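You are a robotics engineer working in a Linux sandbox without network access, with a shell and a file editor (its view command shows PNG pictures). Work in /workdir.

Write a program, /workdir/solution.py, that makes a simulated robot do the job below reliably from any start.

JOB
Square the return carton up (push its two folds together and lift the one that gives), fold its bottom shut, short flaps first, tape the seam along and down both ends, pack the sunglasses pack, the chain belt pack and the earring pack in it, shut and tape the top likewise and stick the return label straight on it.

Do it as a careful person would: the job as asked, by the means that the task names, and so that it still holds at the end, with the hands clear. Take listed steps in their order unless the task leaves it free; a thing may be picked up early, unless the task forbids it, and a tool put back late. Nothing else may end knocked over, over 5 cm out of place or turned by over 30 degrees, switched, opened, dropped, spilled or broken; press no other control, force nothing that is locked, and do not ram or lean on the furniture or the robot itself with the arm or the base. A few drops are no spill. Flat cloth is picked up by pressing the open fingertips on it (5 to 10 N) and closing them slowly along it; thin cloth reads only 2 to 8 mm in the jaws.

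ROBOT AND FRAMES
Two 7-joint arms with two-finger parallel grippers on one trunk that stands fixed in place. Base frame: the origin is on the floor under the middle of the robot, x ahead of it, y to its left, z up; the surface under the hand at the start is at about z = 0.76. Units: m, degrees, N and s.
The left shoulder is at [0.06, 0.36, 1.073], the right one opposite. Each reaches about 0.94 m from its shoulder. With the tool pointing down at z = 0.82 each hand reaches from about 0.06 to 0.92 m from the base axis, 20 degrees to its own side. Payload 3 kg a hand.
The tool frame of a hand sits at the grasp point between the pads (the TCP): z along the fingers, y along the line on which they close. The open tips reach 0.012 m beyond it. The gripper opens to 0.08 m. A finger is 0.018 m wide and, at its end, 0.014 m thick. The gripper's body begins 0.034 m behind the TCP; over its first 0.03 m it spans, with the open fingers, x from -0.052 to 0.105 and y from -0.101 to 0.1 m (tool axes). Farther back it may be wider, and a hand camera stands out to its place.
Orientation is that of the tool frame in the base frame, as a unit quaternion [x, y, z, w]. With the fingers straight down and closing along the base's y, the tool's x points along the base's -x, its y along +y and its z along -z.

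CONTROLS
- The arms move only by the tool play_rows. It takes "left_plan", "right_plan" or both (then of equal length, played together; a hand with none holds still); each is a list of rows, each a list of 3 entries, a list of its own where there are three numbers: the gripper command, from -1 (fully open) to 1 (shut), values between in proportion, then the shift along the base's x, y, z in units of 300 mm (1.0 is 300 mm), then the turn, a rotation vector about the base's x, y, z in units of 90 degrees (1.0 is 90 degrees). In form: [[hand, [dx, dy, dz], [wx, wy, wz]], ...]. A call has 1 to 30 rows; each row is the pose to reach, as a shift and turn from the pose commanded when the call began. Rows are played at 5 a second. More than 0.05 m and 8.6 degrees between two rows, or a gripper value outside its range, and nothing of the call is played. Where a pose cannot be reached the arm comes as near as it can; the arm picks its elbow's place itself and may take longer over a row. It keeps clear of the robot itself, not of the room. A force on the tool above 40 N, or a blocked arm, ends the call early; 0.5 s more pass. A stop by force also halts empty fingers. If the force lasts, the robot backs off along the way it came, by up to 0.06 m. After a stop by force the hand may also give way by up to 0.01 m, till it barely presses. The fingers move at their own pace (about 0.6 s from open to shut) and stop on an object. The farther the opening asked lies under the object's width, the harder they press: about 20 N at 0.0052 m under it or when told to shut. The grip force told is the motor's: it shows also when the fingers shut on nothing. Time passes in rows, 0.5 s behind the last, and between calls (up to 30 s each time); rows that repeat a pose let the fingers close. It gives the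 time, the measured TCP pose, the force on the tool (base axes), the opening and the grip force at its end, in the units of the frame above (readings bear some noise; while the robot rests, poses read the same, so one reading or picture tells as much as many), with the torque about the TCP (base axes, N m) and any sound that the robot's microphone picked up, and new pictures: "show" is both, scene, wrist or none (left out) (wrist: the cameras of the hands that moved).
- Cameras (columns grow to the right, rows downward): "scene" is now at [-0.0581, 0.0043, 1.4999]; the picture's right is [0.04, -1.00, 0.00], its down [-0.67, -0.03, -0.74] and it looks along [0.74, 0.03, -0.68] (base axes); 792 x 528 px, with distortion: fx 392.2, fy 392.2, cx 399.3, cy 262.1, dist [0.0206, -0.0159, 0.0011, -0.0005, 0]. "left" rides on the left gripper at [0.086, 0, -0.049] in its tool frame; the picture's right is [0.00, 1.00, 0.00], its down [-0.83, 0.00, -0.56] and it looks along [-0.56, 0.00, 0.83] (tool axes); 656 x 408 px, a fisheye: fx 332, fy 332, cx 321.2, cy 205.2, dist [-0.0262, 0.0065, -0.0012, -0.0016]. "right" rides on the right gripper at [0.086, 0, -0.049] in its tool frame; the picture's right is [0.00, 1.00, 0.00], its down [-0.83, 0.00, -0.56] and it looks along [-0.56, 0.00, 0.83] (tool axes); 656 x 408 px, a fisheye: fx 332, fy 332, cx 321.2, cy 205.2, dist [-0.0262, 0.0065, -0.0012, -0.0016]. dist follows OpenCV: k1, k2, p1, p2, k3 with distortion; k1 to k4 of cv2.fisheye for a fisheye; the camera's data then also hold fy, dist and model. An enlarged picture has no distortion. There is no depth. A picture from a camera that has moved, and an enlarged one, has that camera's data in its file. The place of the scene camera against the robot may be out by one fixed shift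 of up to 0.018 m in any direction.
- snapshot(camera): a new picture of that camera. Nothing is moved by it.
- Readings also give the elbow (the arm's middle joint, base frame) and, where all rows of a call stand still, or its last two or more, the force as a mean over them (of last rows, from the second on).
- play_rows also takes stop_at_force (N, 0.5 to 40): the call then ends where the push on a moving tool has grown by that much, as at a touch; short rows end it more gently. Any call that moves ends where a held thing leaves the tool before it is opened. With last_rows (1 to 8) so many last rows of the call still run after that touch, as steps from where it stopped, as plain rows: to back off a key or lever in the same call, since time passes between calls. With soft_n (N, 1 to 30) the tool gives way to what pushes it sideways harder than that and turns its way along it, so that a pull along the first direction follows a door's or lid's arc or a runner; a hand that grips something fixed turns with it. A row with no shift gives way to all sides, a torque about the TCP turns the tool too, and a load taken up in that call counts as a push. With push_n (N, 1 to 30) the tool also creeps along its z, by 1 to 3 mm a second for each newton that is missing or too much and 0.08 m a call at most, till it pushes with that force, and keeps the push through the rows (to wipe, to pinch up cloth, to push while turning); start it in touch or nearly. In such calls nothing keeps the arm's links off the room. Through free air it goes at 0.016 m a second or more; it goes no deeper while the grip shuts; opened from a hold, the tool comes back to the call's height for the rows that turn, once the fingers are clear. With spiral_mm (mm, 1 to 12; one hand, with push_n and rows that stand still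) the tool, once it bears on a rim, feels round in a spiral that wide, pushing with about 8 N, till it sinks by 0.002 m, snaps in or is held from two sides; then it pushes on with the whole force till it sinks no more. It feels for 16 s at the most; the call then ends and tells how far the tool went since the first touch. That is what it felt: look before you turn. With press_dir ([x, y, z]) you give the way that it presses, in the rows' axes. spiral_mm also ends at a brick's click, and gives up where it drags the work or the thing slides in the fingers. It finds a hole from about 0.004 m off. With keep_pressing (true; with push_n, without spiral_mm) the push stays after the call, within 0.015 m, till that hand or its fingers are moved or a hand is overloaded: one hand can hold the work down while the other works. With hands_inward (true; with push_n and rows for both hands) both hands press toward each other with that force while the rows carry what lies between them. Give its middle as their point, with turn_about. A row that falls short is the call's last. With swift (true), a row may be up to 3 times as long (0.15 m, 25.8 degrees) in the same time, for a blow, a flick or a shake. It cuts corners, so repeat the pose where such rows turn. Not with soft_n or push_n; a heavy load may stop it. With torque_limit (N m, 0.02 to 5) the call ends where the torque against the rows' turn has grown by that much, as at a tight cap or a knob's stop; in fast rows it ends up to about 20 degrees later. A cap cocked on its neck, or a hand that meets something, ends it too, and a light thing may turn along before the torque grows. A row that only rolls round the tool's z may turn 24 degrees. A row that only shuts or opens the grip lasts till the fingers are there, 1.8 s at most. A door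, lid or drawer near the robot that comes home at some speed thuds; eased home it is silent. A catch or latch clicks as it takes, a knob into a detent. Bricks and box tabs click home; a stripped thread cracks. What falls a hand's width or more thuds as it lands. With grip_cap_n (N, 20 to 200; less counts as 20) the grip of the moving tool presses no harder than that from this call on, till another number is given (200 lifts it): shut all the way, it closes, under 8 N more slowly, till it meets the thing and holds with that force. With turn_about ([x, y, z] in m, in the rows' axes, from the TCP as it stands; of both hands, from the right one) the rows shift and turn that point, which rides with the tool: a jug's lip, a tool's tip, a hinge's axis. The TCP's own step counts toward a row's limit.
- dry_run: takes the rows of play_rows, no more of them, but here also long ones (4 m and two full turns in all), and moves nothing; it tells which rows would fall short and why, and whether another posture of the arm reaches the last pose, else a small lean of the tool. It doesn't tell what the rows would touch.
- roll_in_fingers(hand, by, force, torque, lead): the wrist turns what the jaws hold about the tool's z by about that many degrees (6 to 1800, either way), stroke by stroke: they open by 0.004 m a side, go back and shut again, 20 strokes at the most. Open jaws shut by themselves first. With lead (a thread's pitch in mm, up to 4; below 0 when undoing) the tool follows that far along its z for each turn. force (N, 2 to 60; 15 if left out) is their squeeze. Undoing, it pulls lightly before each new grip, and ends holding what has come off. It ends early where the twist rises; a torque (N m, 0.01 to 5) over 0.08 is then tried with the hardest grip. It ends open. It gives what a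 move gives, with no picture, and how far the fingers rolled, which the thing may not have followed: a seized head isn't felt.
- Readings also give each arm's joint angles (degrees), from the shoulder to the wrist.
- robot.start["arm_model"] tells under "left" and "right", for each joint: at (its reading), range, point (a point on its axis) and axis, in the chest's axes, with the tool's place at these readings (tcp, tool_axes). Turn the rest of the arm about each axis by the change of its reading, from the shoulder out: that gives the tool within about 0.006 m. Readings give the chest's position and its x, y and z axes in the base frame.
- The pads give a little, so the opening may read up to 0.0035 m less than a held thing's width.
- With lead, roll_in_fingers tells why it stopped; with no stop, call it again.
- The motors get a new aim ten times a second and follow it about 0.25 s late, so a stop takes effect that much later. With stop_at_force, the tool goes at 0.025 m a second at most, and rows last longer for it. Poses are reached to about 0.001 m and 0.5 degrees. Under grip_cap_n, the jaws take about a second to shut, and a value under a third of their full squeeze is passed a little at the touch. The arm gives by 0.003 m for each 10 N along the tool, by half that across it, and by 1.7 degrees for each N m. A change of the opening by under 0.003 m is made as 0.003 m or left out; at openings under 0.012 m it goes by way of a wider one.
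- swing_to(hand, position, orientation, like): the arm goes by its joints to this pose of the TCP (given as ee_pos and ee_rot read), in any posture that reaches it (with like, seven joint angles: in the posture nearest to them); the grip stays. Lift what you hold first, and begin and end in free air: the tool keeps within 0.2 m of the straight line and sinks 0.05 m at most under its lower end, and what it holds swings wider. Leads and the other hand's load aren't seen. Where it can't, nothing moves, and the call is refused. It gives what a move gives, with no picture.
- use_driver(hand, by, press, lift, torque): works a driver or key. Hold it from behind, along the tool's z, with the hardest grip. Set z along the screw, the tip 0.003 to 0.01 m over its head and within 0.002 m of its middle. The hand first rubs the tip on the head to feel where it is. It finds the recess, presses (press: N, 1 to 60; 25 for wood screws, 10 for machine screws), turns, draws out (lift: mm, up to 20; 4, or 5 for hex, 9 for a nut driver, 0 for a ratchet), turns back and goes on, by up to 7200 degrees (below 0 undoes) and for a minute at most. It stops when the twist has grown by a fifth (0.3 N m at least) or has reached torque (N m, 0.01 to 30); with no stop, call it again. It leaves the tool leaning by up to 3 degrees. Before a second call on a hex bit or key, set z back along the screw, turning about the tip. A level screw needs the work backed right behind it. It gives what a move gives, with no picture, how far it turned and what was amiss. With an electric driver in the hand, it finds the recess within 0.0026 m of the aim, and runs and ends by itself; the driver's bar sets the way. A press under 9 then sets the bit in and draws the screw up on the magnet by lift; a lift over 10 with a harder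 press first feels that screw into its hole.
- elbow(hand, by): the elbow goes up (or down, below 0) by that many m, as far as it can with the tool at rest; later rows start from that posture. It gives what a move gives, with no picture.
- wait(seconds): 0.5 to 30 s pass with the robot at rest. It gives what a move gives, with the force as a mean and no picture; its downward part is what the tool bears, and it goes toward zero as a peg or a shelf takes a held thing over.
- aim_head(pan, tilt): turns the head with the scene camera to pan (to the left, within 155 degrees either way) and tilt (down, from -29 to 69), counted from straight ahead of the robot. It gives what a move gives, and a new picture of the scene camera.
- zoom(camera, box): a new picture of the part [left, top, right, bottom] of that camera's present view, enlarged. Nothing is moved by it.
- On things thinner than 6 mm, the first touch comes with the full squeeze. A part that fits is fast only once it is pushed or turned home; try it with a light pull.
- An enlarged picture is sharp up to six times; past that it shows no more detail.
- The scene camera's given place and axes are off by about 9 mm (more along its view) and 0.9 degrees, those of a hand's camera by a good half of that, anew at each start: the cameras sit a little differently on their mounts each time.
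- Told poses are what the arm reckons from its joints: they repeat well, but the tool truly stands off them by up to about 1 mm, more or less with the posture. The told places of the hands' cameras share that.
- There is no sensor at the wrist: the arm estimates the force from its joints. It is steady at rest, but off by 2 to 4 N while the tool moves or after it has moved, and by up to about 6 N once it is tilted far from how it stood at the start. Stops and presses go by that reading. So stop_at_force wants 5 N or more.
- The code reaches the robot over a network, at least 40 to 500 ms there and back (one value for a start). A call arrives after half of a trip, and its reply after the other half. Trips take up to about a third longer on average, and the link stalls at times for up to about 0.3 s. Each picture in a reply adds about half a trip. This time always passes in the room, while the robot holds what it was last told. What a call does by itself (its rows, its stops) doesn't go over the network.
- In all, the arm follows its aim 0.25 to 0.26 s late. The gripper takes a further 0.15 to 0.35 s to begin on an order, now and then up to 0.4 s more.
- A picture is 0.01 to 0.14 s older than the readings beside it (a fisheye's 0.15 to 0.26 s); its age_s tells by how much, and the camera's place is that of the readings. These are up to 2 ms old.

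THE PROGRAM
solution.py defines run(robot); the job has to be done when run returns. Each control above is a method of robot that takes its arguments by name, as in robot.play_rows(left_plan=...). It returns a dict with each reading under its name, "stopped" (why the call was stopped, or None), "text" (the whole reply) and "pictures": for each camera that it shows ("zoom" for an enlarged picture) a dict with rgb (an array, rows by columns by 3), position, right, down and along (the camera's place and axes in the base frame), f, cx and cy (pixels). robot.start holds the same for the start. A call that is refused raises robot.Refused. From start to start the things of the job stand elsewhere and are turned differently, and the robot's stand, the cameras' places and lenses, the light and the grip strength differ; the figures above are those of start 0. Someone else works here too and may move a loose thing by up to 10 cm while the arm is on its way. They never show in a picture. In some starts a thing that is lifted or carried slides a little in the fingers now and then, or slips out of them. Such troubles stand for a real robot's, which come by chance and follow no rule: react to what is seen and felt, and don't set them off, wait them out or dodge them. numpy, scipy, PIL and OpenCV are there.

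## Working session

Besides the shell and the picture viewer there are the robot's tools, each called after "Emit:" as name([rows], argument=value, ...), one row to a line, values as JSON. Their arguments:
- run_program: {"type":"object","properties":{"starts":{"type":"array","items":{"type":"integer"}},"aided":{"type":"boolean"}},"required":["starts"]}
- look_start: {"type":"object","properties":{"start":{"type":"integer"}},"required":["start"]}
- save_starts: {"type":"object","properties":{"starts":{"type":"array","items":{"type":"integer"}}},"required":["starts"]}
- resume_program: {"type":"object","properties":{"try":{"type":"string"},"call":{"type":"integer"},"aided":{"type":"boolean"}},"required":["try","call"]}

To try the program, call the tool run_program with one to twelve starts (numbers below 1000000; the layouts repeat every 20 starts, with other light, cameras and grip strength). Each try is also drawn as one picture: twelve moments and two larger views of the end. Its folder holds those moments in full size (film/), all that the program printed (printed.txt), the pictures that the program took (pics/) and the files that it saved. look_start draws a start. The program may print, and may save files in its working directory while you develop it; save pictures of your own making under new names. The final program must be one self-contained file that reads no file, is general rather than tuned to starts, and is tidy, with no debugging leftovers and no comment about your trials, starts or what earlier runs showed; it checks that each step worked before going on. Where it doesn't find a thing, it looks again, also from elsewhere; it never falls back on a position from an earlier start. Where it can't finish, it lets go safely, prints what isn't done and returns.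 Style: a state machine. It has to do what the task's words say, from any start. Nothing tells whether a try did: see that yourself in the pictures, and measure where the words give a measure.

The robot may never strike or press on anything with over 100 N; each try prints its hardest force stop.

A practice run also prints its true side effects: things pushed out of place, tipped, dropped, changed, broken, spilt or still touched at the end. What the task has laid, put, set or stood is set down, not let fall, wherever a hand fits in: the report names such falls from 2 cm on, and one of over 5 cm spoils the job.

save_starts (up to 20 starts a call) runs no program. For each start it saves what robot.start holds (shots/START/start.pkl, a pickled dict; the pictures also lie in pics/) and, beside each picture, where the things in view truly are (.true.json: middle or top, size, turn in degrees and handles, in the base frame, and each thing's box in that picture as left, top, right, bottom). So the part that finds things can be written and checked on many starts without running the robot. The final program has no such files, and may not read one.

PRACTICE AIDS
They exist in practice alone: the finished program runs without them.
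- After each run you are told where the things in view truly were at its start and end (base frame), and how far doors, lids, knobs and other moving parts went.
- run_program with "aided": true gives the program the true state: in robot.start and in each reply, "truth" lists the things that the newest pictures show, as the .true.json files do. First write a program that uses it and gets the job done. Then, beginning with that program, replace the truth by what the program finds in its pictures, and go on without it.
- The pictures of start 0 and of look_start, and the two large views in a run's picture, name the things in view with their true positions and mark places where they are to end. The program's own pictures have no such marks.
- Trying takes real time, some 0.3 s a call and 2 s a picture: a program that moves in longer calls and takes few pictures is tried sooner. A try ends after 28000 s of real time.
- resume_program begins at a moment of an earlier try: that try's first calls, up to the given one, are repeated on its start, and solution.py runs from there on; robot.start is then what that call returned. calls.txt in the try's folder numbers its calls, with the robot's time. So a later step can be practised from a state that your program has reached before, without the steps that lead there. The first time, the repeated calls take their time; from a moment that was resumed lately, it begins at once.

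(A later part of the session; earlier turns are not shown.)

```bash
cd /workdir; for f in dev/mk.sh dev/devrun.py dev/fake.py dev/truth_eyes.py dev/t_survey.py dev/log.sh dev/per.py dev/data.py; do echo "### $f"; cat $f; done
```

```text
### dev/mk.sh
#!/bin/bash
# mk.sh RESUME_PKL STOP [START] [extra.py]
cd /workdir
{ cat src/a_geom.py src/b_chain.py src/c_arms.py src/d_ways.py dev/truth_eyes.py src/h_job.py dev/devrun.py
echo "RESUME='$1'; STOP='$2'; START='$3'"; [ -n "$4" ] && cat $4; } > solution.py
python3 -m py_compile solution.py
### dev/devrun.py


import pickle, time as _time, traceback
_T0 = _time.time()
_LOG = open('log.txt', 'w', buffering=1); _print = print; _JOINTS = open('joints.txt', 'w', buffering=1)
def print(*a, **k):
    k.pop('file', None); _print(*a, file=_LOG, **k)
def DBG(tag):
    r = JOB.arms.last
    f = lambda v, n=1: '[' + ' '.join(f'{a:.{n}f}' for a in v) + ']'
    print(f"  {tag} t={r['time']}", *(f"| {h[0]} F{f(r[h+'_ft_force'])} o{r[h+'_opening']*1000:.1f}/{r[h+'_gripper_force']:.0f}" for h in SIDES), *JOB.arms.heard)
    JOB.arms.heard.clear()
    if SEE == 'all' or tag in SEE: see(tag)
    if tag in HOOK: HOOK[tag]()
SEE = (); RECORD = True; STATE = ['']
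def short(T):
    d = {k.replace(' flap','').replace('bottom','b').replace('top','t').replace(' wall','W').replace('left','L').replace('right','R').replace('front','F').replace('back','B').replace(' ',''): t['now'] for k, t in T.items() if 'now' in t}
    return ' '.join(f'{k}={d[k]:.0f}' for k in sorted(d) if abs(d[k]) > 2.5 and k not in ('BW', 'RW'))
def see(tag, half=0.24, at=None):
    A = JOB.arms; pic = A.robot.start0['scene']
    P = (JOB.box * [0, 0, JOB.top - 0.02] if 'carton' in JOB.at else JOB.at['flat carton'].p) if at is None else at
    c = np.array([pic['right'], pic['down'], pic['along']]) @ (P - pic['position'])
    u, v = pic['cx'] + pic['f'] * c[0] / c[2], pic['cy'] + pic['f'] * c[1] / c[2]; s = half / c[2] * pic['f']
    r = A.robot.zoom(camera='scene', box=[int(max(0, u - s)), int(max(0, v - s * .66)), int(min(792, u + s)), int(min(528, v + s * .66))])
    import PIL.Image; PIL.Image.fromarray(r['pictures']['zoom']['rgb']).save(f'see_{A.robot.n:03d}_{tag}.png')
    T = {t['name'].replace('return carton ', ''): t for t in r.get('truth') or []}
    out = ''
    if 'return carton' in T and 'carton' in JOB.at:
        c = T['return carton']; out += f"front {np.round((JOB.box.inv() * c['centre']) * 1000)} yaw {wrap(c['yaw'] - JOB.box.yaw, 180):.0f} tilt {c['tilt']} " + short(T)
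    if 'blue tape gun' in T and A.load['right']:
        g = T['blue tape gun']; G = A.pose('right') * GUN_GRIP.inv()
        out += f" gun off {np.round(G.inv() * g['centre'] * 1000)} yaw {g['yaw']} vs {G.yaw:.0f}"
    if STATE[0] == 'label': out = str({k: v for k, v in T.get('return label', {}).items() if k not in ('name', 'box')})
    print('     ', out)
def look_pose(cam, target, up):
    a = unit(np.array(target) - np.array(cam)); d = -np.array(up, float); d = unit(d - a * (d @ a))
    R = np.stack([np.cross(d, a), d, a], 1) @ np.array([[0, 1, 0], [-0.827, 0, -0.5622], [-0.5622, 0, 0.827]])
    return Pose(np.array(cam) - R @ np.array([0.086, 0, -0.049]), R)
def handlook(h, cam, target, tag):
    A = JOB.arms; A.bring(**{h: [[look_pose(cam, target, u)] for u in (Z, -Z)]})
    r = A.robot.zoom(camera=h, box=[148, 84, 508, 324])
    import PIL.Image; PIL.Image.fromarray(r['pictures']['zoom']['rgb']).save(f'see_{A.robot.n:03d}_{tag}.png')
HOOK = {}
class Counted:
    def __init__(self, robot, n): self.r, self.n, self.start, self.Refused = robot, n, robot.start, robot.Refused
    def __getattr__(self, k):
        def f(**kw):
            self.n += 1
            try: r = getattr(self.r, k)(**kw)
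            except self.Refused as e: self.n -= 1; print('   refused', k, str(e)[:80]); raise
            _print(self.n, k, r.get('time'), *(r.get(h + '_joint angles') for h in SIDES), file=_JOINTS)
            ex = [l for l in r['text'].split('\n') if l and not l.startswith(('time', 'left_', 'right_', 'chest', 'head', 'left joints', 'right joints', 'stops so', 'stopped in', 'heard', 'picture'))]
            if ex and k in ('play_rows', 'swing_to'): print('   !', self.n, k, ' '.join(ex)[:200])
            return r
        return f
_plan = Arms.bring
def _bring(self, **ways):
    ease = self.plan(**ways)[0]
    if ease < 10: print('   low ease', list(ways), round(ease))
    return _plan(self, **ways)
def dump(job, state, n):
    d = {k: v for k, v in job.__dict__.items() if k not in ('arms', 'eyes')}
    a = {k: job.arms.__dict__[k] for k in ('aim', 'load', 'blocks')}
    e = {k: v for k, v in job.eyes.__dict__.items() if k not in ('arms',)}
    class P(pickle.Pickler):
        def persistent_id(self, o): return (type(o).__name__, o.__dict__) if type(o).__module__ == Pose.__module__ and not isinstance(o, type) and hasattr(o, '__dict__') and not callable(o) else None
    with open(f'state_{n}.pkl', 'wb') as f: P(f).dump((state, d, a, e, job.arms.robot.start0))
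def undump(path):
    class U(pickle.Unpickler):
        def persistent_load(self, pid):
            o = object.__new__(globals()[pid[0]]); o.__dict__.update(pid[1]); return o
    return U(open(path, 'rb')).load()
def run(robot):
    global JOB
    state, n = 'survey', 0
    if RESUME:
        state, d, a, e, start0 = undump(RESUME); n = int(RESUME.split('_')[-1][:-4])
    else:
        start0 = {k: robot.start[k] for k in ('arm_model', 'chest position')}
    if 'scene' not in start0: start0['scene'] = {k: v for k, v in (robot.start if not RESUME else robot.snapshot(camera='scene'))['pictures']['scene'].items() if k != 'rgb'}; n += bool(RESUME)
    R = Counted(robot, n); R.start0 = start0; R.start = {**robot.start, **start0}
    job = JOB = Job(R)
    if RESUME:
        job.__dict__.update(d); job.arms.__dict__.update(a); job.eyes.__dict__.update(e); job.at = job.eyes.at
    state = START or state
    while state:
        print(f"== {state} call {R.n} t={job.arms.last['time']} rt={_time.time()-_T0:.0f}")
        if state == STOP and R.n > n + 1: dump(job, state, R.n); break
        dump(job, state, R.n); STATE[0] = state
        try: state = getattr(job, state)()
        except Exception:
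            traceback.print_exc(limit=-3, file=_LOG); _print('FAILED in', state, job.end, repr(__import__('sys').exc_info()[1])[:150]); DBG('failed'); break
### dev/fake.py
"""kinematic dry run of the whole job on a layout"""
import sys,pickle,os,time
sys.path.insert(0,'/workdir/dev')
from truth import things
os.chdir('/tmp')
src=''.join(open('/workdir/'+f).read() for f in ('src/a_geom.py','src/b_chain.py','src/c_arms.py','src/d_ways.py','src/h_job.py'))
exec(src)
LOWS=[]
def DBG(tag):
    R=CUR[0]
    if R.low[0]<int(os.environ.get('LOW',12)): LOWS.append(f'{tag} {R.low[0]:.0f}{R.low[1]}')
    R.low=(99,'')
CUR=[None]
class Fake:
    class Refused(Exception): pass
    def __init__(s,n):
        s.start=pickle.load(open(f'/workdir/shots/{n}/start.pkl','rb')); s.r=dict(s.start); s.r['text']=''
        s.C={h:Chain(s.start['arm_model'][h],np.array([0,0,1.073])) for h in SIDES}
        s.q={h:np.radians(s.start[h+'_joint angles']) for h in SIDES}; s.t=0; s.low=(99,''); s.n=0; s.cmd={}
        s.out()
        for h in SIDES: s.cmd[h]=s.pose(h)
        s.start={**s.start,**s.r}; CUR[0]=s
    def pose(s,h):
        p,R=s.C[h].forward(s.q[h][None])[:2]; return Pose(p[0],R[0])
    def out(s):
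        s.r=dict(s.r); s.n+=1
        for h in SIDES:
            P=s.pose(h); s.r[h+'_ee_pos']=P.p; s.r[h+'_ee_rot']=Rot.from_matrix(P.R).as_quat(); s.r[h+'_joint angles']=np.degrees(s.q[h])
        s.r['time']=s.t
        return s.r
    def check(s):
        for h in SIDES:
            c=s.C[h].comfort(s.q[h][None])[0]; s.low=min(s.low,(c.min(),h[0]+'J64stb'[c.argmin()]))
        b=[s.C[h].balls(s.q[h][None]) for h in SIDES]
        s.low=min(s.low,(500*s.C['left'].room(*b,slice(2,None),slice(2,None))[0]-5,'arms'))
    def play_rows(s,left_plan=None,right_plan=None,**k):
        plans={h:p for h,p in zip(SIDES,(left_plan,right_plan)) if p}; c0=dict(s.cmd)
        for i in range(len(next(iter(plans.values())))):
            for h,p in plans.items():
                s.cmd[h]=Pose(c0[h].p+0.3*np.array(p[i][1]),Rot.from_rotvec(np.array(p[i][2])*math.pi/2).as_matrix()@c0[h].R)
                s.q[h]=s.C[h].solve(s.q[h][None],s.cmd[h],3)[0][0]
            s.check(); s.t+=0.2
        s.t+=0.9
        return s.out()
    def swing_to(s,hand,position,orientation,like):
        s.t+=1.5+np.abs(np.radians(like)-s.q[hand]).max()/0.9
        s.q[hand]=np.radians(like); s.cmd[hand]=s.pose(hand); return s.out()
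class Eyes:
    def __init__(s,arms): s.T=things(N); s.at={}
    def flaps(s): return dict(left=-48,right=-48,near=-36,far=-36)
    def look(s,name):
        if name in s.at: return True
        if name=='flat carton': c=s.T['return carton']; b=placed(*(np.array(c['centre'])+0.08*heading(c['yaw']))[:2],c['yaw'])
        elif name=='gun': g=s.T.get('blue tape gun') or dict(centre=s.at['flat carton'].p+[0.06,-0.31,0],yaw=12); b=placed(*g['centre'][:2],g['yaw'],TABLE+GUN_HEIGHT)
        elif name=='label': p=s.T['return label']; b=placed(*p['centre'][:2],p['yaw']+90,TABLE+FEEDER)
        else: p=s.T[name+' pack']; b=placed(*p['centre'][:2],p['yaw']+90)
        s.at[name]=b; return True
_route=Arms.route
def one(n):
    global N; N=n; R=Fake(n); job=Job(R); state='survey'; o=[]; import builtins,io,contextlib
    misses=[]
    def route(self,h,posture):
        r=_route(self,h,posture); misses.append(r[0]); return r
    Arms.route=route
    buf=io.StringIO(); t0=time.time()
    with contextlib.redirect_stdout(buf):
      while state:
        R.low=(99,''); s0=state; misses.clear(); LOWS.clear()
        try: state=getattr(job,state)()
        except Trouble as e: import traceback; o.append(f'{s0} FAIL {e} '+'>'.join(f'{f.name}:{f.lineno}' for f in traceback.extract_tb(e.__traceback__))); break
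        DBG('end')
        if LOWS or min(misses,default=0)<-0.01: o.append(f'{s0}.{job.end[0]} '+','.join(LOWS)+(f' m{min(misses)*100:.0f}' if min(misses,default=0)<-0.01 else ''))
        LOWS.clear()
    if os.environ.get('SAY'): o.append('say '+' '.join(l.replace('pack','').replace('sunglasses','S').replace('chain belt','C').replace('earring','E').strip() for l in buf.getvalue().splitlines() if 'room' not in l).replace('  ',' '))
    if os.environ.get('ONLY'): o=[k for k in o if 'FAIL' in k or k.startswith(tuple(os.environ['ONLY'].split()))]
    return f'{n:2d} t={R.t:.0f} n={R.n} cpu={time.time()-t0:.0f} '+' | '.join(o)
if __name__=='__main__':
    import multiprocessing as mp
    with mp.Pool(2) as p:
        for l in p.imap(one,[int(a) for a in sys.argv[1:]] or range(20)): print(l,flush=True)
### dev/truth_eyes.py


class Eyes:
    def __init__(self, arms):
        self.arms, self.T, self.at = arms, {}, {}
    def merge(self, r):
        new = {t['name'].replace('return carton ', ''): t for t in r.get('truth') or []}
        self.T.update(new); return new
    def blob_gun(self):
        pic = self.arms.call('snapshot', camera='right')['pictures']['right']; f = self.at['flat carton'].p
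        x, y = np.meshgrid(np.arange(-0.15, 0.22, 0.002) + f[0], np.arange(-0.47, -0.2, 0.002) + f[1])
        P = np.stack([x, y, 0 * x + TABLE + 0.038], -1)
        c = (P - pic['position']) @ np.array([pic['right'], pic['down'], pic['along']]).T
        r = np.hypot(c[..., 0], c[..., 1]) + 1e-9; t = np.arctan2(r, c[..., 2]); t = t * (1 + pic['dist'][0] * t * t) / r
        im = cv2.remap(pic['rgb'], (pic['cx'] + pic['f'] * c[..., 0] * t).astype('f'), (pic['cy'] + pic['f'] * c[..., 1] * t).astype('f'), cv2.INTER_LINEAR).astype(int)
        n, lab, st, _ = cv2.connectedComponentsWithStats(((im[..., 2] > im[..., 0] * 1.08) & (im[..., 2] > 45)).astype('u1'))
        H = max((P[lab == k] for k in range(1, n) if st[k, 4] > 200), key=lambda p: np.ptp(p[:, 0]) - np.ptp(p[:, 1]))
        d = np.linalg.eigh(np.cov(H.T))[1][:, -1]; yaw = wrap(azimuth(d), 180)
        return dict(centre=placed(*H.mean(0)[:2], yaw) * [0.09, 0.0175, 0], yaw=yaw, tilt=0)
    def look(self, name):
        key = {'flat carton': 'return carton', 'carton': 'return carton', 'gun': 'blue tape gun', 'label': 'return label'}.get(name, name + ' pack')
        was = self.at.get(name); new = {}; A = self.arms
        if was is None or not RECORD: new.update(self.merge(A.call('snapshot', camera='scene')))
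        else:
            pic = A.robot.start0['scene']; half = 0.24 if 'carton' in name else 0.18
            c = np.array([pic['right'], pic['down'], pic['along']]) @ (was.p + Z * (0.1 if name == 'carton' else 0.02) - pic['position'])
            u, v = pic['cx'] + pic['f'] * c[0] / c[2], pic['cy'] + pic['f'] * c[1] / c[2]; s = half / c[2] * pic['f']
            new.update(self.merge(A.call('zoom', camera='scene', box=[int(max(0, u - s)), int(max(0, v - s * .8)), int(min(792, u + s)), int(min(528, v + s * .8))])))
        if key not in new or (RECORD and was is not None):
            for c in SIDES: new.update(self.merge(A.call('snapshot', camera=c)))
            pickle.dump(dict(name=name, n=A.robot.n, was=was and (was.p, was.R), truth=new, state=STATE[0], end=JOB.end, last={k: v for k, v in A.last.items() if k not in ('pictures', 'text', 'truth')}), open(f'look_{A.robot.n:03d}.pkl', 'wb'))
        if key not in new:
            print('    not seen', name)
            if name == 'gun' and key not in self.T: self.T[key] = self.blob_gun()
            if key not in self.T: return False
        T = self.T; c = T[key]; extra = ''
        if name == 'flat carton': b = placed(*(np.array(c['centre']) + 0.08 * heading(c['yaw']))[:2], c['yaw'])
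        elif name == 'carton':
            n = heading(c['yaw'] + 90); s = 1 if n[:2] @ (was.p - c['centre'])[:2] > 0 else -1
            ws = [np.array(T[k]['centre']) for k in ('back wall', 'left wall', 'right wall') if k in new]
            if ws: s = 1 if n[:2] @ (ws[0] - c['centre'])[:2] > 0 else -1
            P = np.array(c['centre']) + 0.08175 * heading(c['yaw'] + s * T['left wall']['now'])
            b = placed(P[0], P[1], was.yaw + wrap(c['yaw'] - was.yaw, 180)); extra = f"z {c['centre'][2]} " + short(T)
            if key not in new: b = was
        elif name == 'gun': b = placed(*c['centre'][:2], c['yaw'], TABLE + GUN_HEIGHT)
        else: b = placed(*c['centre'][:2], c['yaw'] + 90, TABLE + FEEDER * (name == 'label'))
        print('    see', name, np.round(b.p[:2], 3), round(b.yaw), 'tilt', c['tilt'], *(() if was is None else ('off', np.round((b.p - was.p)[:2] * 1000), round(wrap(b.yaw - was.yaw), 1))), extra)
        self.at[name] = b
        return True
    def flaps(self):
        out = {}
        for k, t in self.T.items():
            if k.endswith('top flap'):
                v = self.at['carton'].inv() * t['pivot']
                out[('left' if v[0] > 0 else 'right') if abs(v[0]) > abs(v[1]) else ('near' if v[1] > 0 else 'far')] = t['now']
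        return out
### dev/t_survey.py
import sys; sys.path.insert(0,'/workdir/dev')
from per import *
def one(n):
    out,T,model=pickle.load(open(f'/workdir/runs/056_start{n}/survey.pkl','rb')); views=[]; E=Eyes(None); t=time.time(); o=[]
    def find(name,vs,pose,turns):
        t=time.time(); bl=E.blocks(name); C=E.shape(name,pose).sought(vs,bl,E.TILES,turns,0.008); R=[E.best([c],vs,bl) for c in C]; tp=true_pose(T,name)
        good=lambda s:np.linalg.norm(s.values[:2]-tp[:2])<.012 and abs(wrap(s.values[2]-tp[2],180))<6
        m,s=max(R,key=lambda r:r[0]); E.at[name]=s.pose
        o.append(f"{name[:4]} {max([r[0] for r in R if good(r[1])],default=0):.2f}/{max([r[0] for r in R if not good(r[1])],default=0):.2f} #{([good(r[1]) for r in R]+[True]).index(True)} {time.time()-t:.0f}s |")
    for k,(pics,last) in enumerate(out):
        E.arms=arms_of(model,last); views+=[E.view(pics[c],c) for c in MOUNTS if c in pics]
        if k==0: find('flat carton',views[1:],placed(0,0,-90),range(-42,43,7))
    hands=[v for v in views if v.camera!='scene']
    s=E.shape('flat carton'); fit([s],hands,[],(.008,.006,.004,.003,.002,.002),True); E.at['flat carton']=s.pose
    for name,z,turns in (('label',FEEDER,range(-60,61,12)),('gun',GUN_HEIGHT,range(-40,61,8)),*((p,0,range(-90,90,12)) for p in PACKS)): find(name,hands,placed(0,0,0,TABLE+z),turns)
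    E.calibrate(views); print(n,*o,'\n   ',*(f'{k[:4]} {((np.r_[p.p[:2],wrap(p.yaw-true_pose(T,k)[2],180 if k in PACKS else 360)]-[*true_pose(T,k)[:2],0])*[1000,1000,1]).round(1)}' for k,p in E.at.items()),flush=True)
    return n,(E.errors,E.tables,{k:(p.p,p.R) for k,p in E.at.items()})
import multiprocessing as mp
cal=dict(mp.Pool(2).map(one,list(map(int,sys.argv[1:]))))
if len(cal)>=6: pickle.dump(cal,open('/workdir/dev/cal.pkl','wb'))
### dev/log.sh
#!/bin/bash
grep -v "^  File\|^    [a-z].*(.*)$\|\^\^\|Traceback\|off \[-\?0\. -\?0\.\] 0.0\|^         " /workdir/runs/$1/log.txt | cut -c1-${2:-150}
### dev/per.py
import sys,pickle,os,time,glob,json,PIL.Image
exec(''.join(open('/workdir/src/'+f).read() for f in sorted(os.listdir('/workdir/src')) if f[0] in 'abcdefg'))
np.set_printoptions(linewidth=200,suppress=True,precision=2)
class Rb:
    def __init__(s,start): s.start=start
def arms_of(model,last): return Arms(Rb({**model,**last}))
def true_pose(T,name):
    if name=='flat carton': c=T['return carton']; return [*(np.array(c['centre'])+0.08*heading(c['yaw']))[:2],c['yaw']]
    if name=='gun': c=T['blue tape gun']; return [*c['centre'][:2],c['yaw']]
    c=T['return label' if name=='label' else name+' pack']; return [*c['centre'][:2],wrap(c['yaw']+90,180)]
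def draw(view,shapes,P=None,half=0.25,size=500,blocks=()):
    im=view.picture['rgb']; solid=[*blocks,*(b for s in shapes for b in s.blocks())]
    P=shapes[0].pose.p if P is None else P; c=view.project(P); k=size/(2*half*view.scale(P))
    M=np.array([[k,0,size/2-k*c[0]],[0,k,size*.4-k*c[1]]]); out=cv2.warpAffine(im,M,(size,int(size*.8)),flags=cv2.INTER_CUBIC)
    for s in shapes:
        p,t=s.outline(); g=view.shows(p,solid)
        for u in view.project(p[g]): cv2.circle(out,tuple(int(a*16) for a in M@[*u,1]),16,(0,0,255),-1,cv2.LINE_AA,4)
    return out
def sheet(ims,cols,path='/tmp/m.png'):
    ims=ims+[0*ims[0]]*(-len(ims)%cols); PIL.Image.fromarray(np.vstack([np.hstack(ims[i:i+cols]) for i in range(0,len(ims),cols)])).save(path)
### dev/data.py
"""recorded looks: (pictures, readings, truth)"""
import sys; sys.path.insert(0,'/workdir/dev')
from per import *
CAL=pickle.load(open('/workdir/dev/cal.pkl','rb'))
def pic(path):
    d=json.load(open(path[:-4]+'.json')); d={k:np.array(v) if isinstance(v,list) else v for k,v in d.items()}
    d['rgb']=np.array(PIL.Image.open(path).convert('RGB')); return d
def looks(run):
    T={}; d=f'/workdir/runs/{run}'
    ns=[n for n in range(2000) if all(os.path.exists(f'{d}/pics/{n+k:03d}_{c}.png') for k,c in enumerate(('zoom','left','right')))]
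    for f in sorted(glob.glob(d+'/look_*.pkl')):
        l=pickle.load(open(f,'rb')); T.update(l['truth'])
        if l['was'] is None: continue
        def match(n): return all(abs(np.linalg.norm(np.array(json.load(open(f'{d}/pics/{n+1+k:03d}_{h}.json'))['position'])-(Pose(l['last'][h+'_ee_pos'],Rot.from_quat(l['last'][h+'_ee_rot']).as_matrix())*[0.086,0,-0.049])))<0.004 for k,h in enumerate(SIDES))
        ok=[n for n in ns if n>=l['n']-2 and match(n)]
        if not ok: continue
        n=ok[0]; fs={'scene':f'{d}/pics/{n:03d}_zoom.png','left':f'{d}/pics/{n+1:03d}_left.png','right':f'{d}/pics/{n+2:03d}_right.png'}
        l['files']=fs; l['T']=dict(T); l['start']=int(run.split('start')[1]); l['run']=run
        yield l
def eyes_of(l):
    __import__('gc').collect(); A=arms_of({},l['last']); E=Eyes(A); err,tab,at=CAL[l['start']]; E.errors={c:e.copy() for c,e in err.items()}; E.tables=dict(tab)
    for k in at:
        key={'gun':'blue tape gun','label':'return label','flat carton':'none'}.get(k,k+' pack')
        if key in l['T'] and k!='label' and k!='gun': E.at[k]=placed(*true_pose(l['T'],k))
        elif k!='flat carton': E.at[k]=Pose(*at[k])
    if l['state'] not in ('make_room','survey') and l['name']!='flat carton':
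        t=np.array(carton_truth(dict(l,was=l['was'] if l['name']=='carton' else (np.array(l['T']['return carton']['centre'])-[.08,0,0],turn(Z,70))))[0]); E.rim=RIM[l['end']]
        E.at['carton']=placed(*t[:3]); E.angles=np.nan_to_num(t[4:],nan=0 if l['name']!='carton' else 88)
        for k in PACKS:
            if k in E.at and k!=l['name'] and np.linalg.norm((E.at[k].p-E.at['carton'].p)[:2])<.1: del E.at[k]
    E.at[l['name']]=Pose(*l['was'])
    def take(*a,**k): E.views=[E.view(pic(f),c) for c,f in l['files'].items()]; return E.views
    E.take=take
    return E
def carton_truth(l):
    T=l['T']; c=T['return carton']; was=Pose(*l['was']); new=l['truth']
    n=heading(c['yaw']+90); s=1 if n[:2]@(was.p-c['centre'])[:2]>0 else -1
    ws=[np.array(T[k]['centre']) for k in ('back wall','left wall','right wall') if k in new]
    if ws: s=1 if n[:2]@(ws[0]-c['centre'])[:2]>0 else -1
    P=np.array(c['centre'])+0.08175*heading(c['yaw']+s*T['left wall']['now'])
    b=placed(P[0],P[1],was.yaw+wrap(c['yaw']-was.yaw,180)); ang=[np.nan]*4
    for k,t in new.items():
        if k.endswith(l['end']+' flap'):
            v=b.inv()*t['pivot']; ang[(0 if v[0]>0 else 1) if abs(v[0])/.11>abs(v[1])/.08 else (2 if v[1]>0 else 3)]=t['now']
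    return [*b.p[:2],b.yaw,T['left wall']['now'],*ang],'return carton' in new
if __name__=='__main__':
    for l in looks(sys.argv[1]):
        if l['name']=='carton':
            t,ok=carton_truth(l); was=Pose(*l['was']); print(l['n'],l['state'],l['end'][0],ok,np.round((np.array(t[:2])-was.p[:2])*1000),round(t[2]),round(wrap(t[2]-was.yaw)),np.round(t[3:]))
```

```bash
cd /workdir; cat dev/ex.py; dev/log.sh 053_start13 190 | grep -v "^   !\|t=.*| l F" | head -120
```

```text
RECORD = False
def exp(self):
    A = self.arms; self.survey(); f = self.at['flat carton'].p; out = []; truth = dict(self.eyes.T)
    def take(scene):
        pics = {}
        for c in SIDES:
            r = A.call('snapshot', camera=c); pics[c] = r['pictures'][c]; truth.update(self.eyes.merge(r))
        if scene:
            pics['full'] = A.call('snapshot', camera='scene')['pictures']['scene']; pic = A.robot.start0['scene']
            c = np.array([pic['right'], pic['down'], pic['along']]) @ (f - pic['position']); u, v = pic['cx'] + pic['f'] * c[0] / c[2], pic['cy'] + pic['f'] * c[1] / c[2]; s = 0.55 / c[2] * pic['f']
            r = A.call('zoom', camera='scene', box=[int(max(0, u - s)), int(max(0, v - s * .5)), int(min(792, u + s)), int(min(528, v + s * .5))]); pics['scene'] = r['pictures']['zoom']; truth.update(self.eyes.merge(r))
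        out.append((pics, {k: v for k, v in A.last.items() if k not in ('pictures', 'text', 'truth')}))
    take(True)
    for side in (-65, 65):
        ways = {}
        for h, off in zip(SIDES, (0.16, -0.12)):
            target = f + Y * off; a = azimuth(A.chains[h].shoulder - target) + side
            ways[h] = [[look_pose(target + 0.2 * heading(a) + 0.34 * Z, target, heading(a))]]
        A.bring(**ways); take(False)
    pickle.dump((out, truth, {k: A.robot.start[k] for k in ('arm_model', 'chest position')}), open('survey.pkl', 'wb'))
Job.exp = exp
== survey call 0 t=0.0 rt=0
    see flat carton [ 0.592 -0.19 ] -84 tilt 0 
    not seen gun
    see gun [ 0.593 -0.523] 14 tilt 0 
    see label [0.639 0.268] 10 tilt 0 
    see sunglasses [0.659 0.131] 24 tilt 0 
    see chain belt [0.461 0.1  ] -36 tilt 0 
    see earring [0.448 0.212] 15 tilt 0 
== make_room call 11 t=4.0 rt=14
    see flat carton [ 0.575 -0.199] -107 tilt 0 off [2. 1.] 0.0 
   room 0.02128890311349962
== square call 27 t=31.8 rt=51
    see carton [ 0.561 -0.139] 71 tilt 90 off [-14.   0.] -3.0 z 0.891 LW=87
== fold_short call 51 t=83.9 rt=130
    see carton [ 0.56  -0.139] 70 tilt 90 off [-1.  0.] -1.0 z 0.891 LW=88 Lb=57 Rb=57
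== fold_long call 64 t=105.5 rt=159
      front [  3.  83. 131.] yaw -1 tilt 90 LW=88 Lb=90 Rb=91
      front [  3.  83. 131.] yaw -1 tilt 90 Fb=60 LW=88 Lb=91 Rb=91
      front [  4.  83. 131.] yaw -2 tilt 90 Bb=84 Fb=84 LW=90 Lb=89 Rb=89
    see carton [ 0.558 -0.138] 67 tilt 90 off [-2.  0.] -3.0 z 0.891 Bb=43 Fb=43 LW=90 Lb=87 Rb=87
    see carton [ 0.576 -0.14 ] 112 tilt 90 off [1. 0.] 0.0 z 0.891 Bb=41 Fb=41 LW=90 Lb=86 Rb=86
== tape call 109 t=187.5 rt=321
      front [  1.  80. 131.] yaw 0 tilt 90 Bb=90 Fb=90 LW=90 Lb=90 Rb=90
    see gun [ 0.598 -0.523] 14 tilt 0 off [ 5. -0.] 0.3 
    see carton [ 0.576 -0.139] 112 tilt 90 off [0. 1.] 0.0 z 0.891 Bb=90 Fb=90 LW=90 Lb=90 Rb=90
      front [  0.  82. 131.] yaw 0 tilt 90 Bb=90 Fb=90 LW=90 Lb=90 Rb=90
    see carton [ 0.573 -0.138] 18 tilt 90 off [-2.  1.] -2.0 z 0.891 Bb=90 Fb=90 LW=90 Lb=90 Rb=90
    see carton [ 0.577 -0.138] 109 tilt 90 off [2. 1.] -3.0 z 0.891 Bb=90 Fb=90 LW=90 Lb=90 Rb=90
== tape call 174 t=312.1 rt=574
      front [ -0. -82. 131.] yaw 0 tilt 90 Bb=90 Fb=90 LW=90 Lb=90 Rb=90
      front [  1. -82. 131.] yaw 0 tilt 90 Bb=90 Fb=90 LW=90 Lb=90 Rb=90
== flip call 212 t=395.9 rt=776
    see carton [ 0.577 -0.137] 109 tilt 90 off [0. 1.] 0.0 z 0.891 Bb=90 Fb=90 LW=90 Lb=90 Rb=90
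    see carton [ 0.579 -0.168] 71 tilt 90 off [5. 1.] -1.0 z 0.812 Bb=90 Fb=90 LW=90 Lb=90 Rb=90
== spread call 228 t=429.3 rt=842
    see carton [ 0.579 -0.166] 71 tilt 90 off [0. 2.] 0.0 z 0.812 Bb=90 Fb=90 LW=90 Lb=90 Lt=-47 Rb=90 Rt=-47
    see carton [ 0.577 -0.164] 71 tilt 90 off [-2.  2.] 0.0 z 0.812 Bb=90 Bt=-36 Fb=90 Ft=-36 LW=90 Lb=90 Lt=-47 Rb=90 Rt=-47
== pack call 256 t=474.9 rt=909
   shove sunglasses [ 0.03  -0.045  0.   ] 0 0.018 0.028
    see sunglasses [0.689 0.087] 24 tilt 0 off [-0.  1.] 0.0 
== pack call 269 t=491.1 rt=934
   pack sunglasses left 1 44 35
      front [-0. 82. 52.] yaw 0 tilt 90 Bb=90 Bt=-36 Fb=90 Ft=-36 LW=90 Lb=90 Rb=90 Rt=-47
== pack call 294 t=531.0 rt=1011
   pack chain belt right -1 48 35
      front [-0. 82. 52.] yaw 0 tilt 90 Bb=90 Bt=-36 Fb=90 Ft=-36 LW=90 Lb=90 Lt=-47 Rb=90
== pack call 320 t=572.0 rt=1087
   pack earring right 0 40 41
      front [-0. 82. 52.] yaw 0 tilt 90 Bb=90 Bt=-36 Fb=90 Ft=-36 LW=90 Lb=90 Rb=90 Rt=-47
== fold_short call 343 t=606.4 rt=1134
== fold_long call 358 t=634.1 rt=1179
      front [-0. 82. 52.] yaw 0 tilt 90 Bb=90 Bt=-36 Ft=-35 LW=90 Lb=90 Lt=91 Rb=90 Rt=91
      front [-0. 82. 52.] yaw 0 tilt 90 Bb=90 Bt=-36 Ft=60 LW=90 Lb=90 Lt=92 Rb=90 Rt=91
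      front [ 1. 82. 52.] yaw -1 tilt 90 Bt=84 Fb=90 Ft=85 LW=90 Lb=90 Lt=89 Rb=90 Rt=89
    see carton [ 0.577 -0.165] 70 tilt 90 off [-0. -0.] -1.0 z 0.812 Bb=90 Bt=43 Fb=90 Ft=43 LW=90 Lb=90 Lt=87 Rb=90 Rt=87
    see carton [ 0.576 -0.138] 112 tilt 90 off [1. 1.] 0.0 z 0.812 Bb=90 Bt=42 Fb=90 Ft=42 LW=90 Lb=90 Lt=86 Rb=90 Rt=86
== tape call 405 t=725.1 rt=1405
      front [-0. 82. 52.] yaw 0 tilt 90 Bb=90 Bt=90 Fb=90 Ft=90 LW=90 Lt=90 Rb=90 Rt=90
    see gun [ 0.599 -0.523] 14 tilt 0 off [1. 0.] 0.0 
      front [ 1. 81. 52.] yaw 0 tilt 90 Bb=90 Bt=90 Fb=90 Ft=90 Lt=90 Rb=90 Rt=90
    see carton [ 0.576 -0.137] 112 tilt 90 off [0. 1.] 0.0 z 0.812 Bb=90 Bt=90 Fb=90 Ft=90 LW=90 Lb=90 Lt=90 Rb=90 Rt=90
    see carton [ 0.577 -0.138] 17 tilt 90 off [2. 2.] -3.0 z 0.812 Bb=90 Bt=90 Fb=90 Ft=90 LW=90 Lb=90 Lt=90 Rb=90 Rt=90
    see carton [ 0.577 -0.136] 109 tilt 90 off [2. 4.] -3.0 z 0.812 Bb=90 Bt=90 Fb=90 Ft=90 LW=90 Lb=90 Lt=90 Rb=90 Rt=90
== tape call 475 t=864.5 rt=1766
      front [  0. -82.  52.] yaw 0 tilt 90 Bb=90 Bt=90 Fb=90 Ft=90 LW=90 Lb=90 Lt=90 Rt=90
    see gun [ 0.599 -0.522] 14 tilt 0 off [1. 1.] 0.0 
      front [  1. -82.  52.] yaw 0 tilt 90 Bb=90 Bt=90 Fb=90 Ft=90 LW=90 Lb=90 Lt=90 Rt=90
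== label call 514 t=947.7 rt=2020
```

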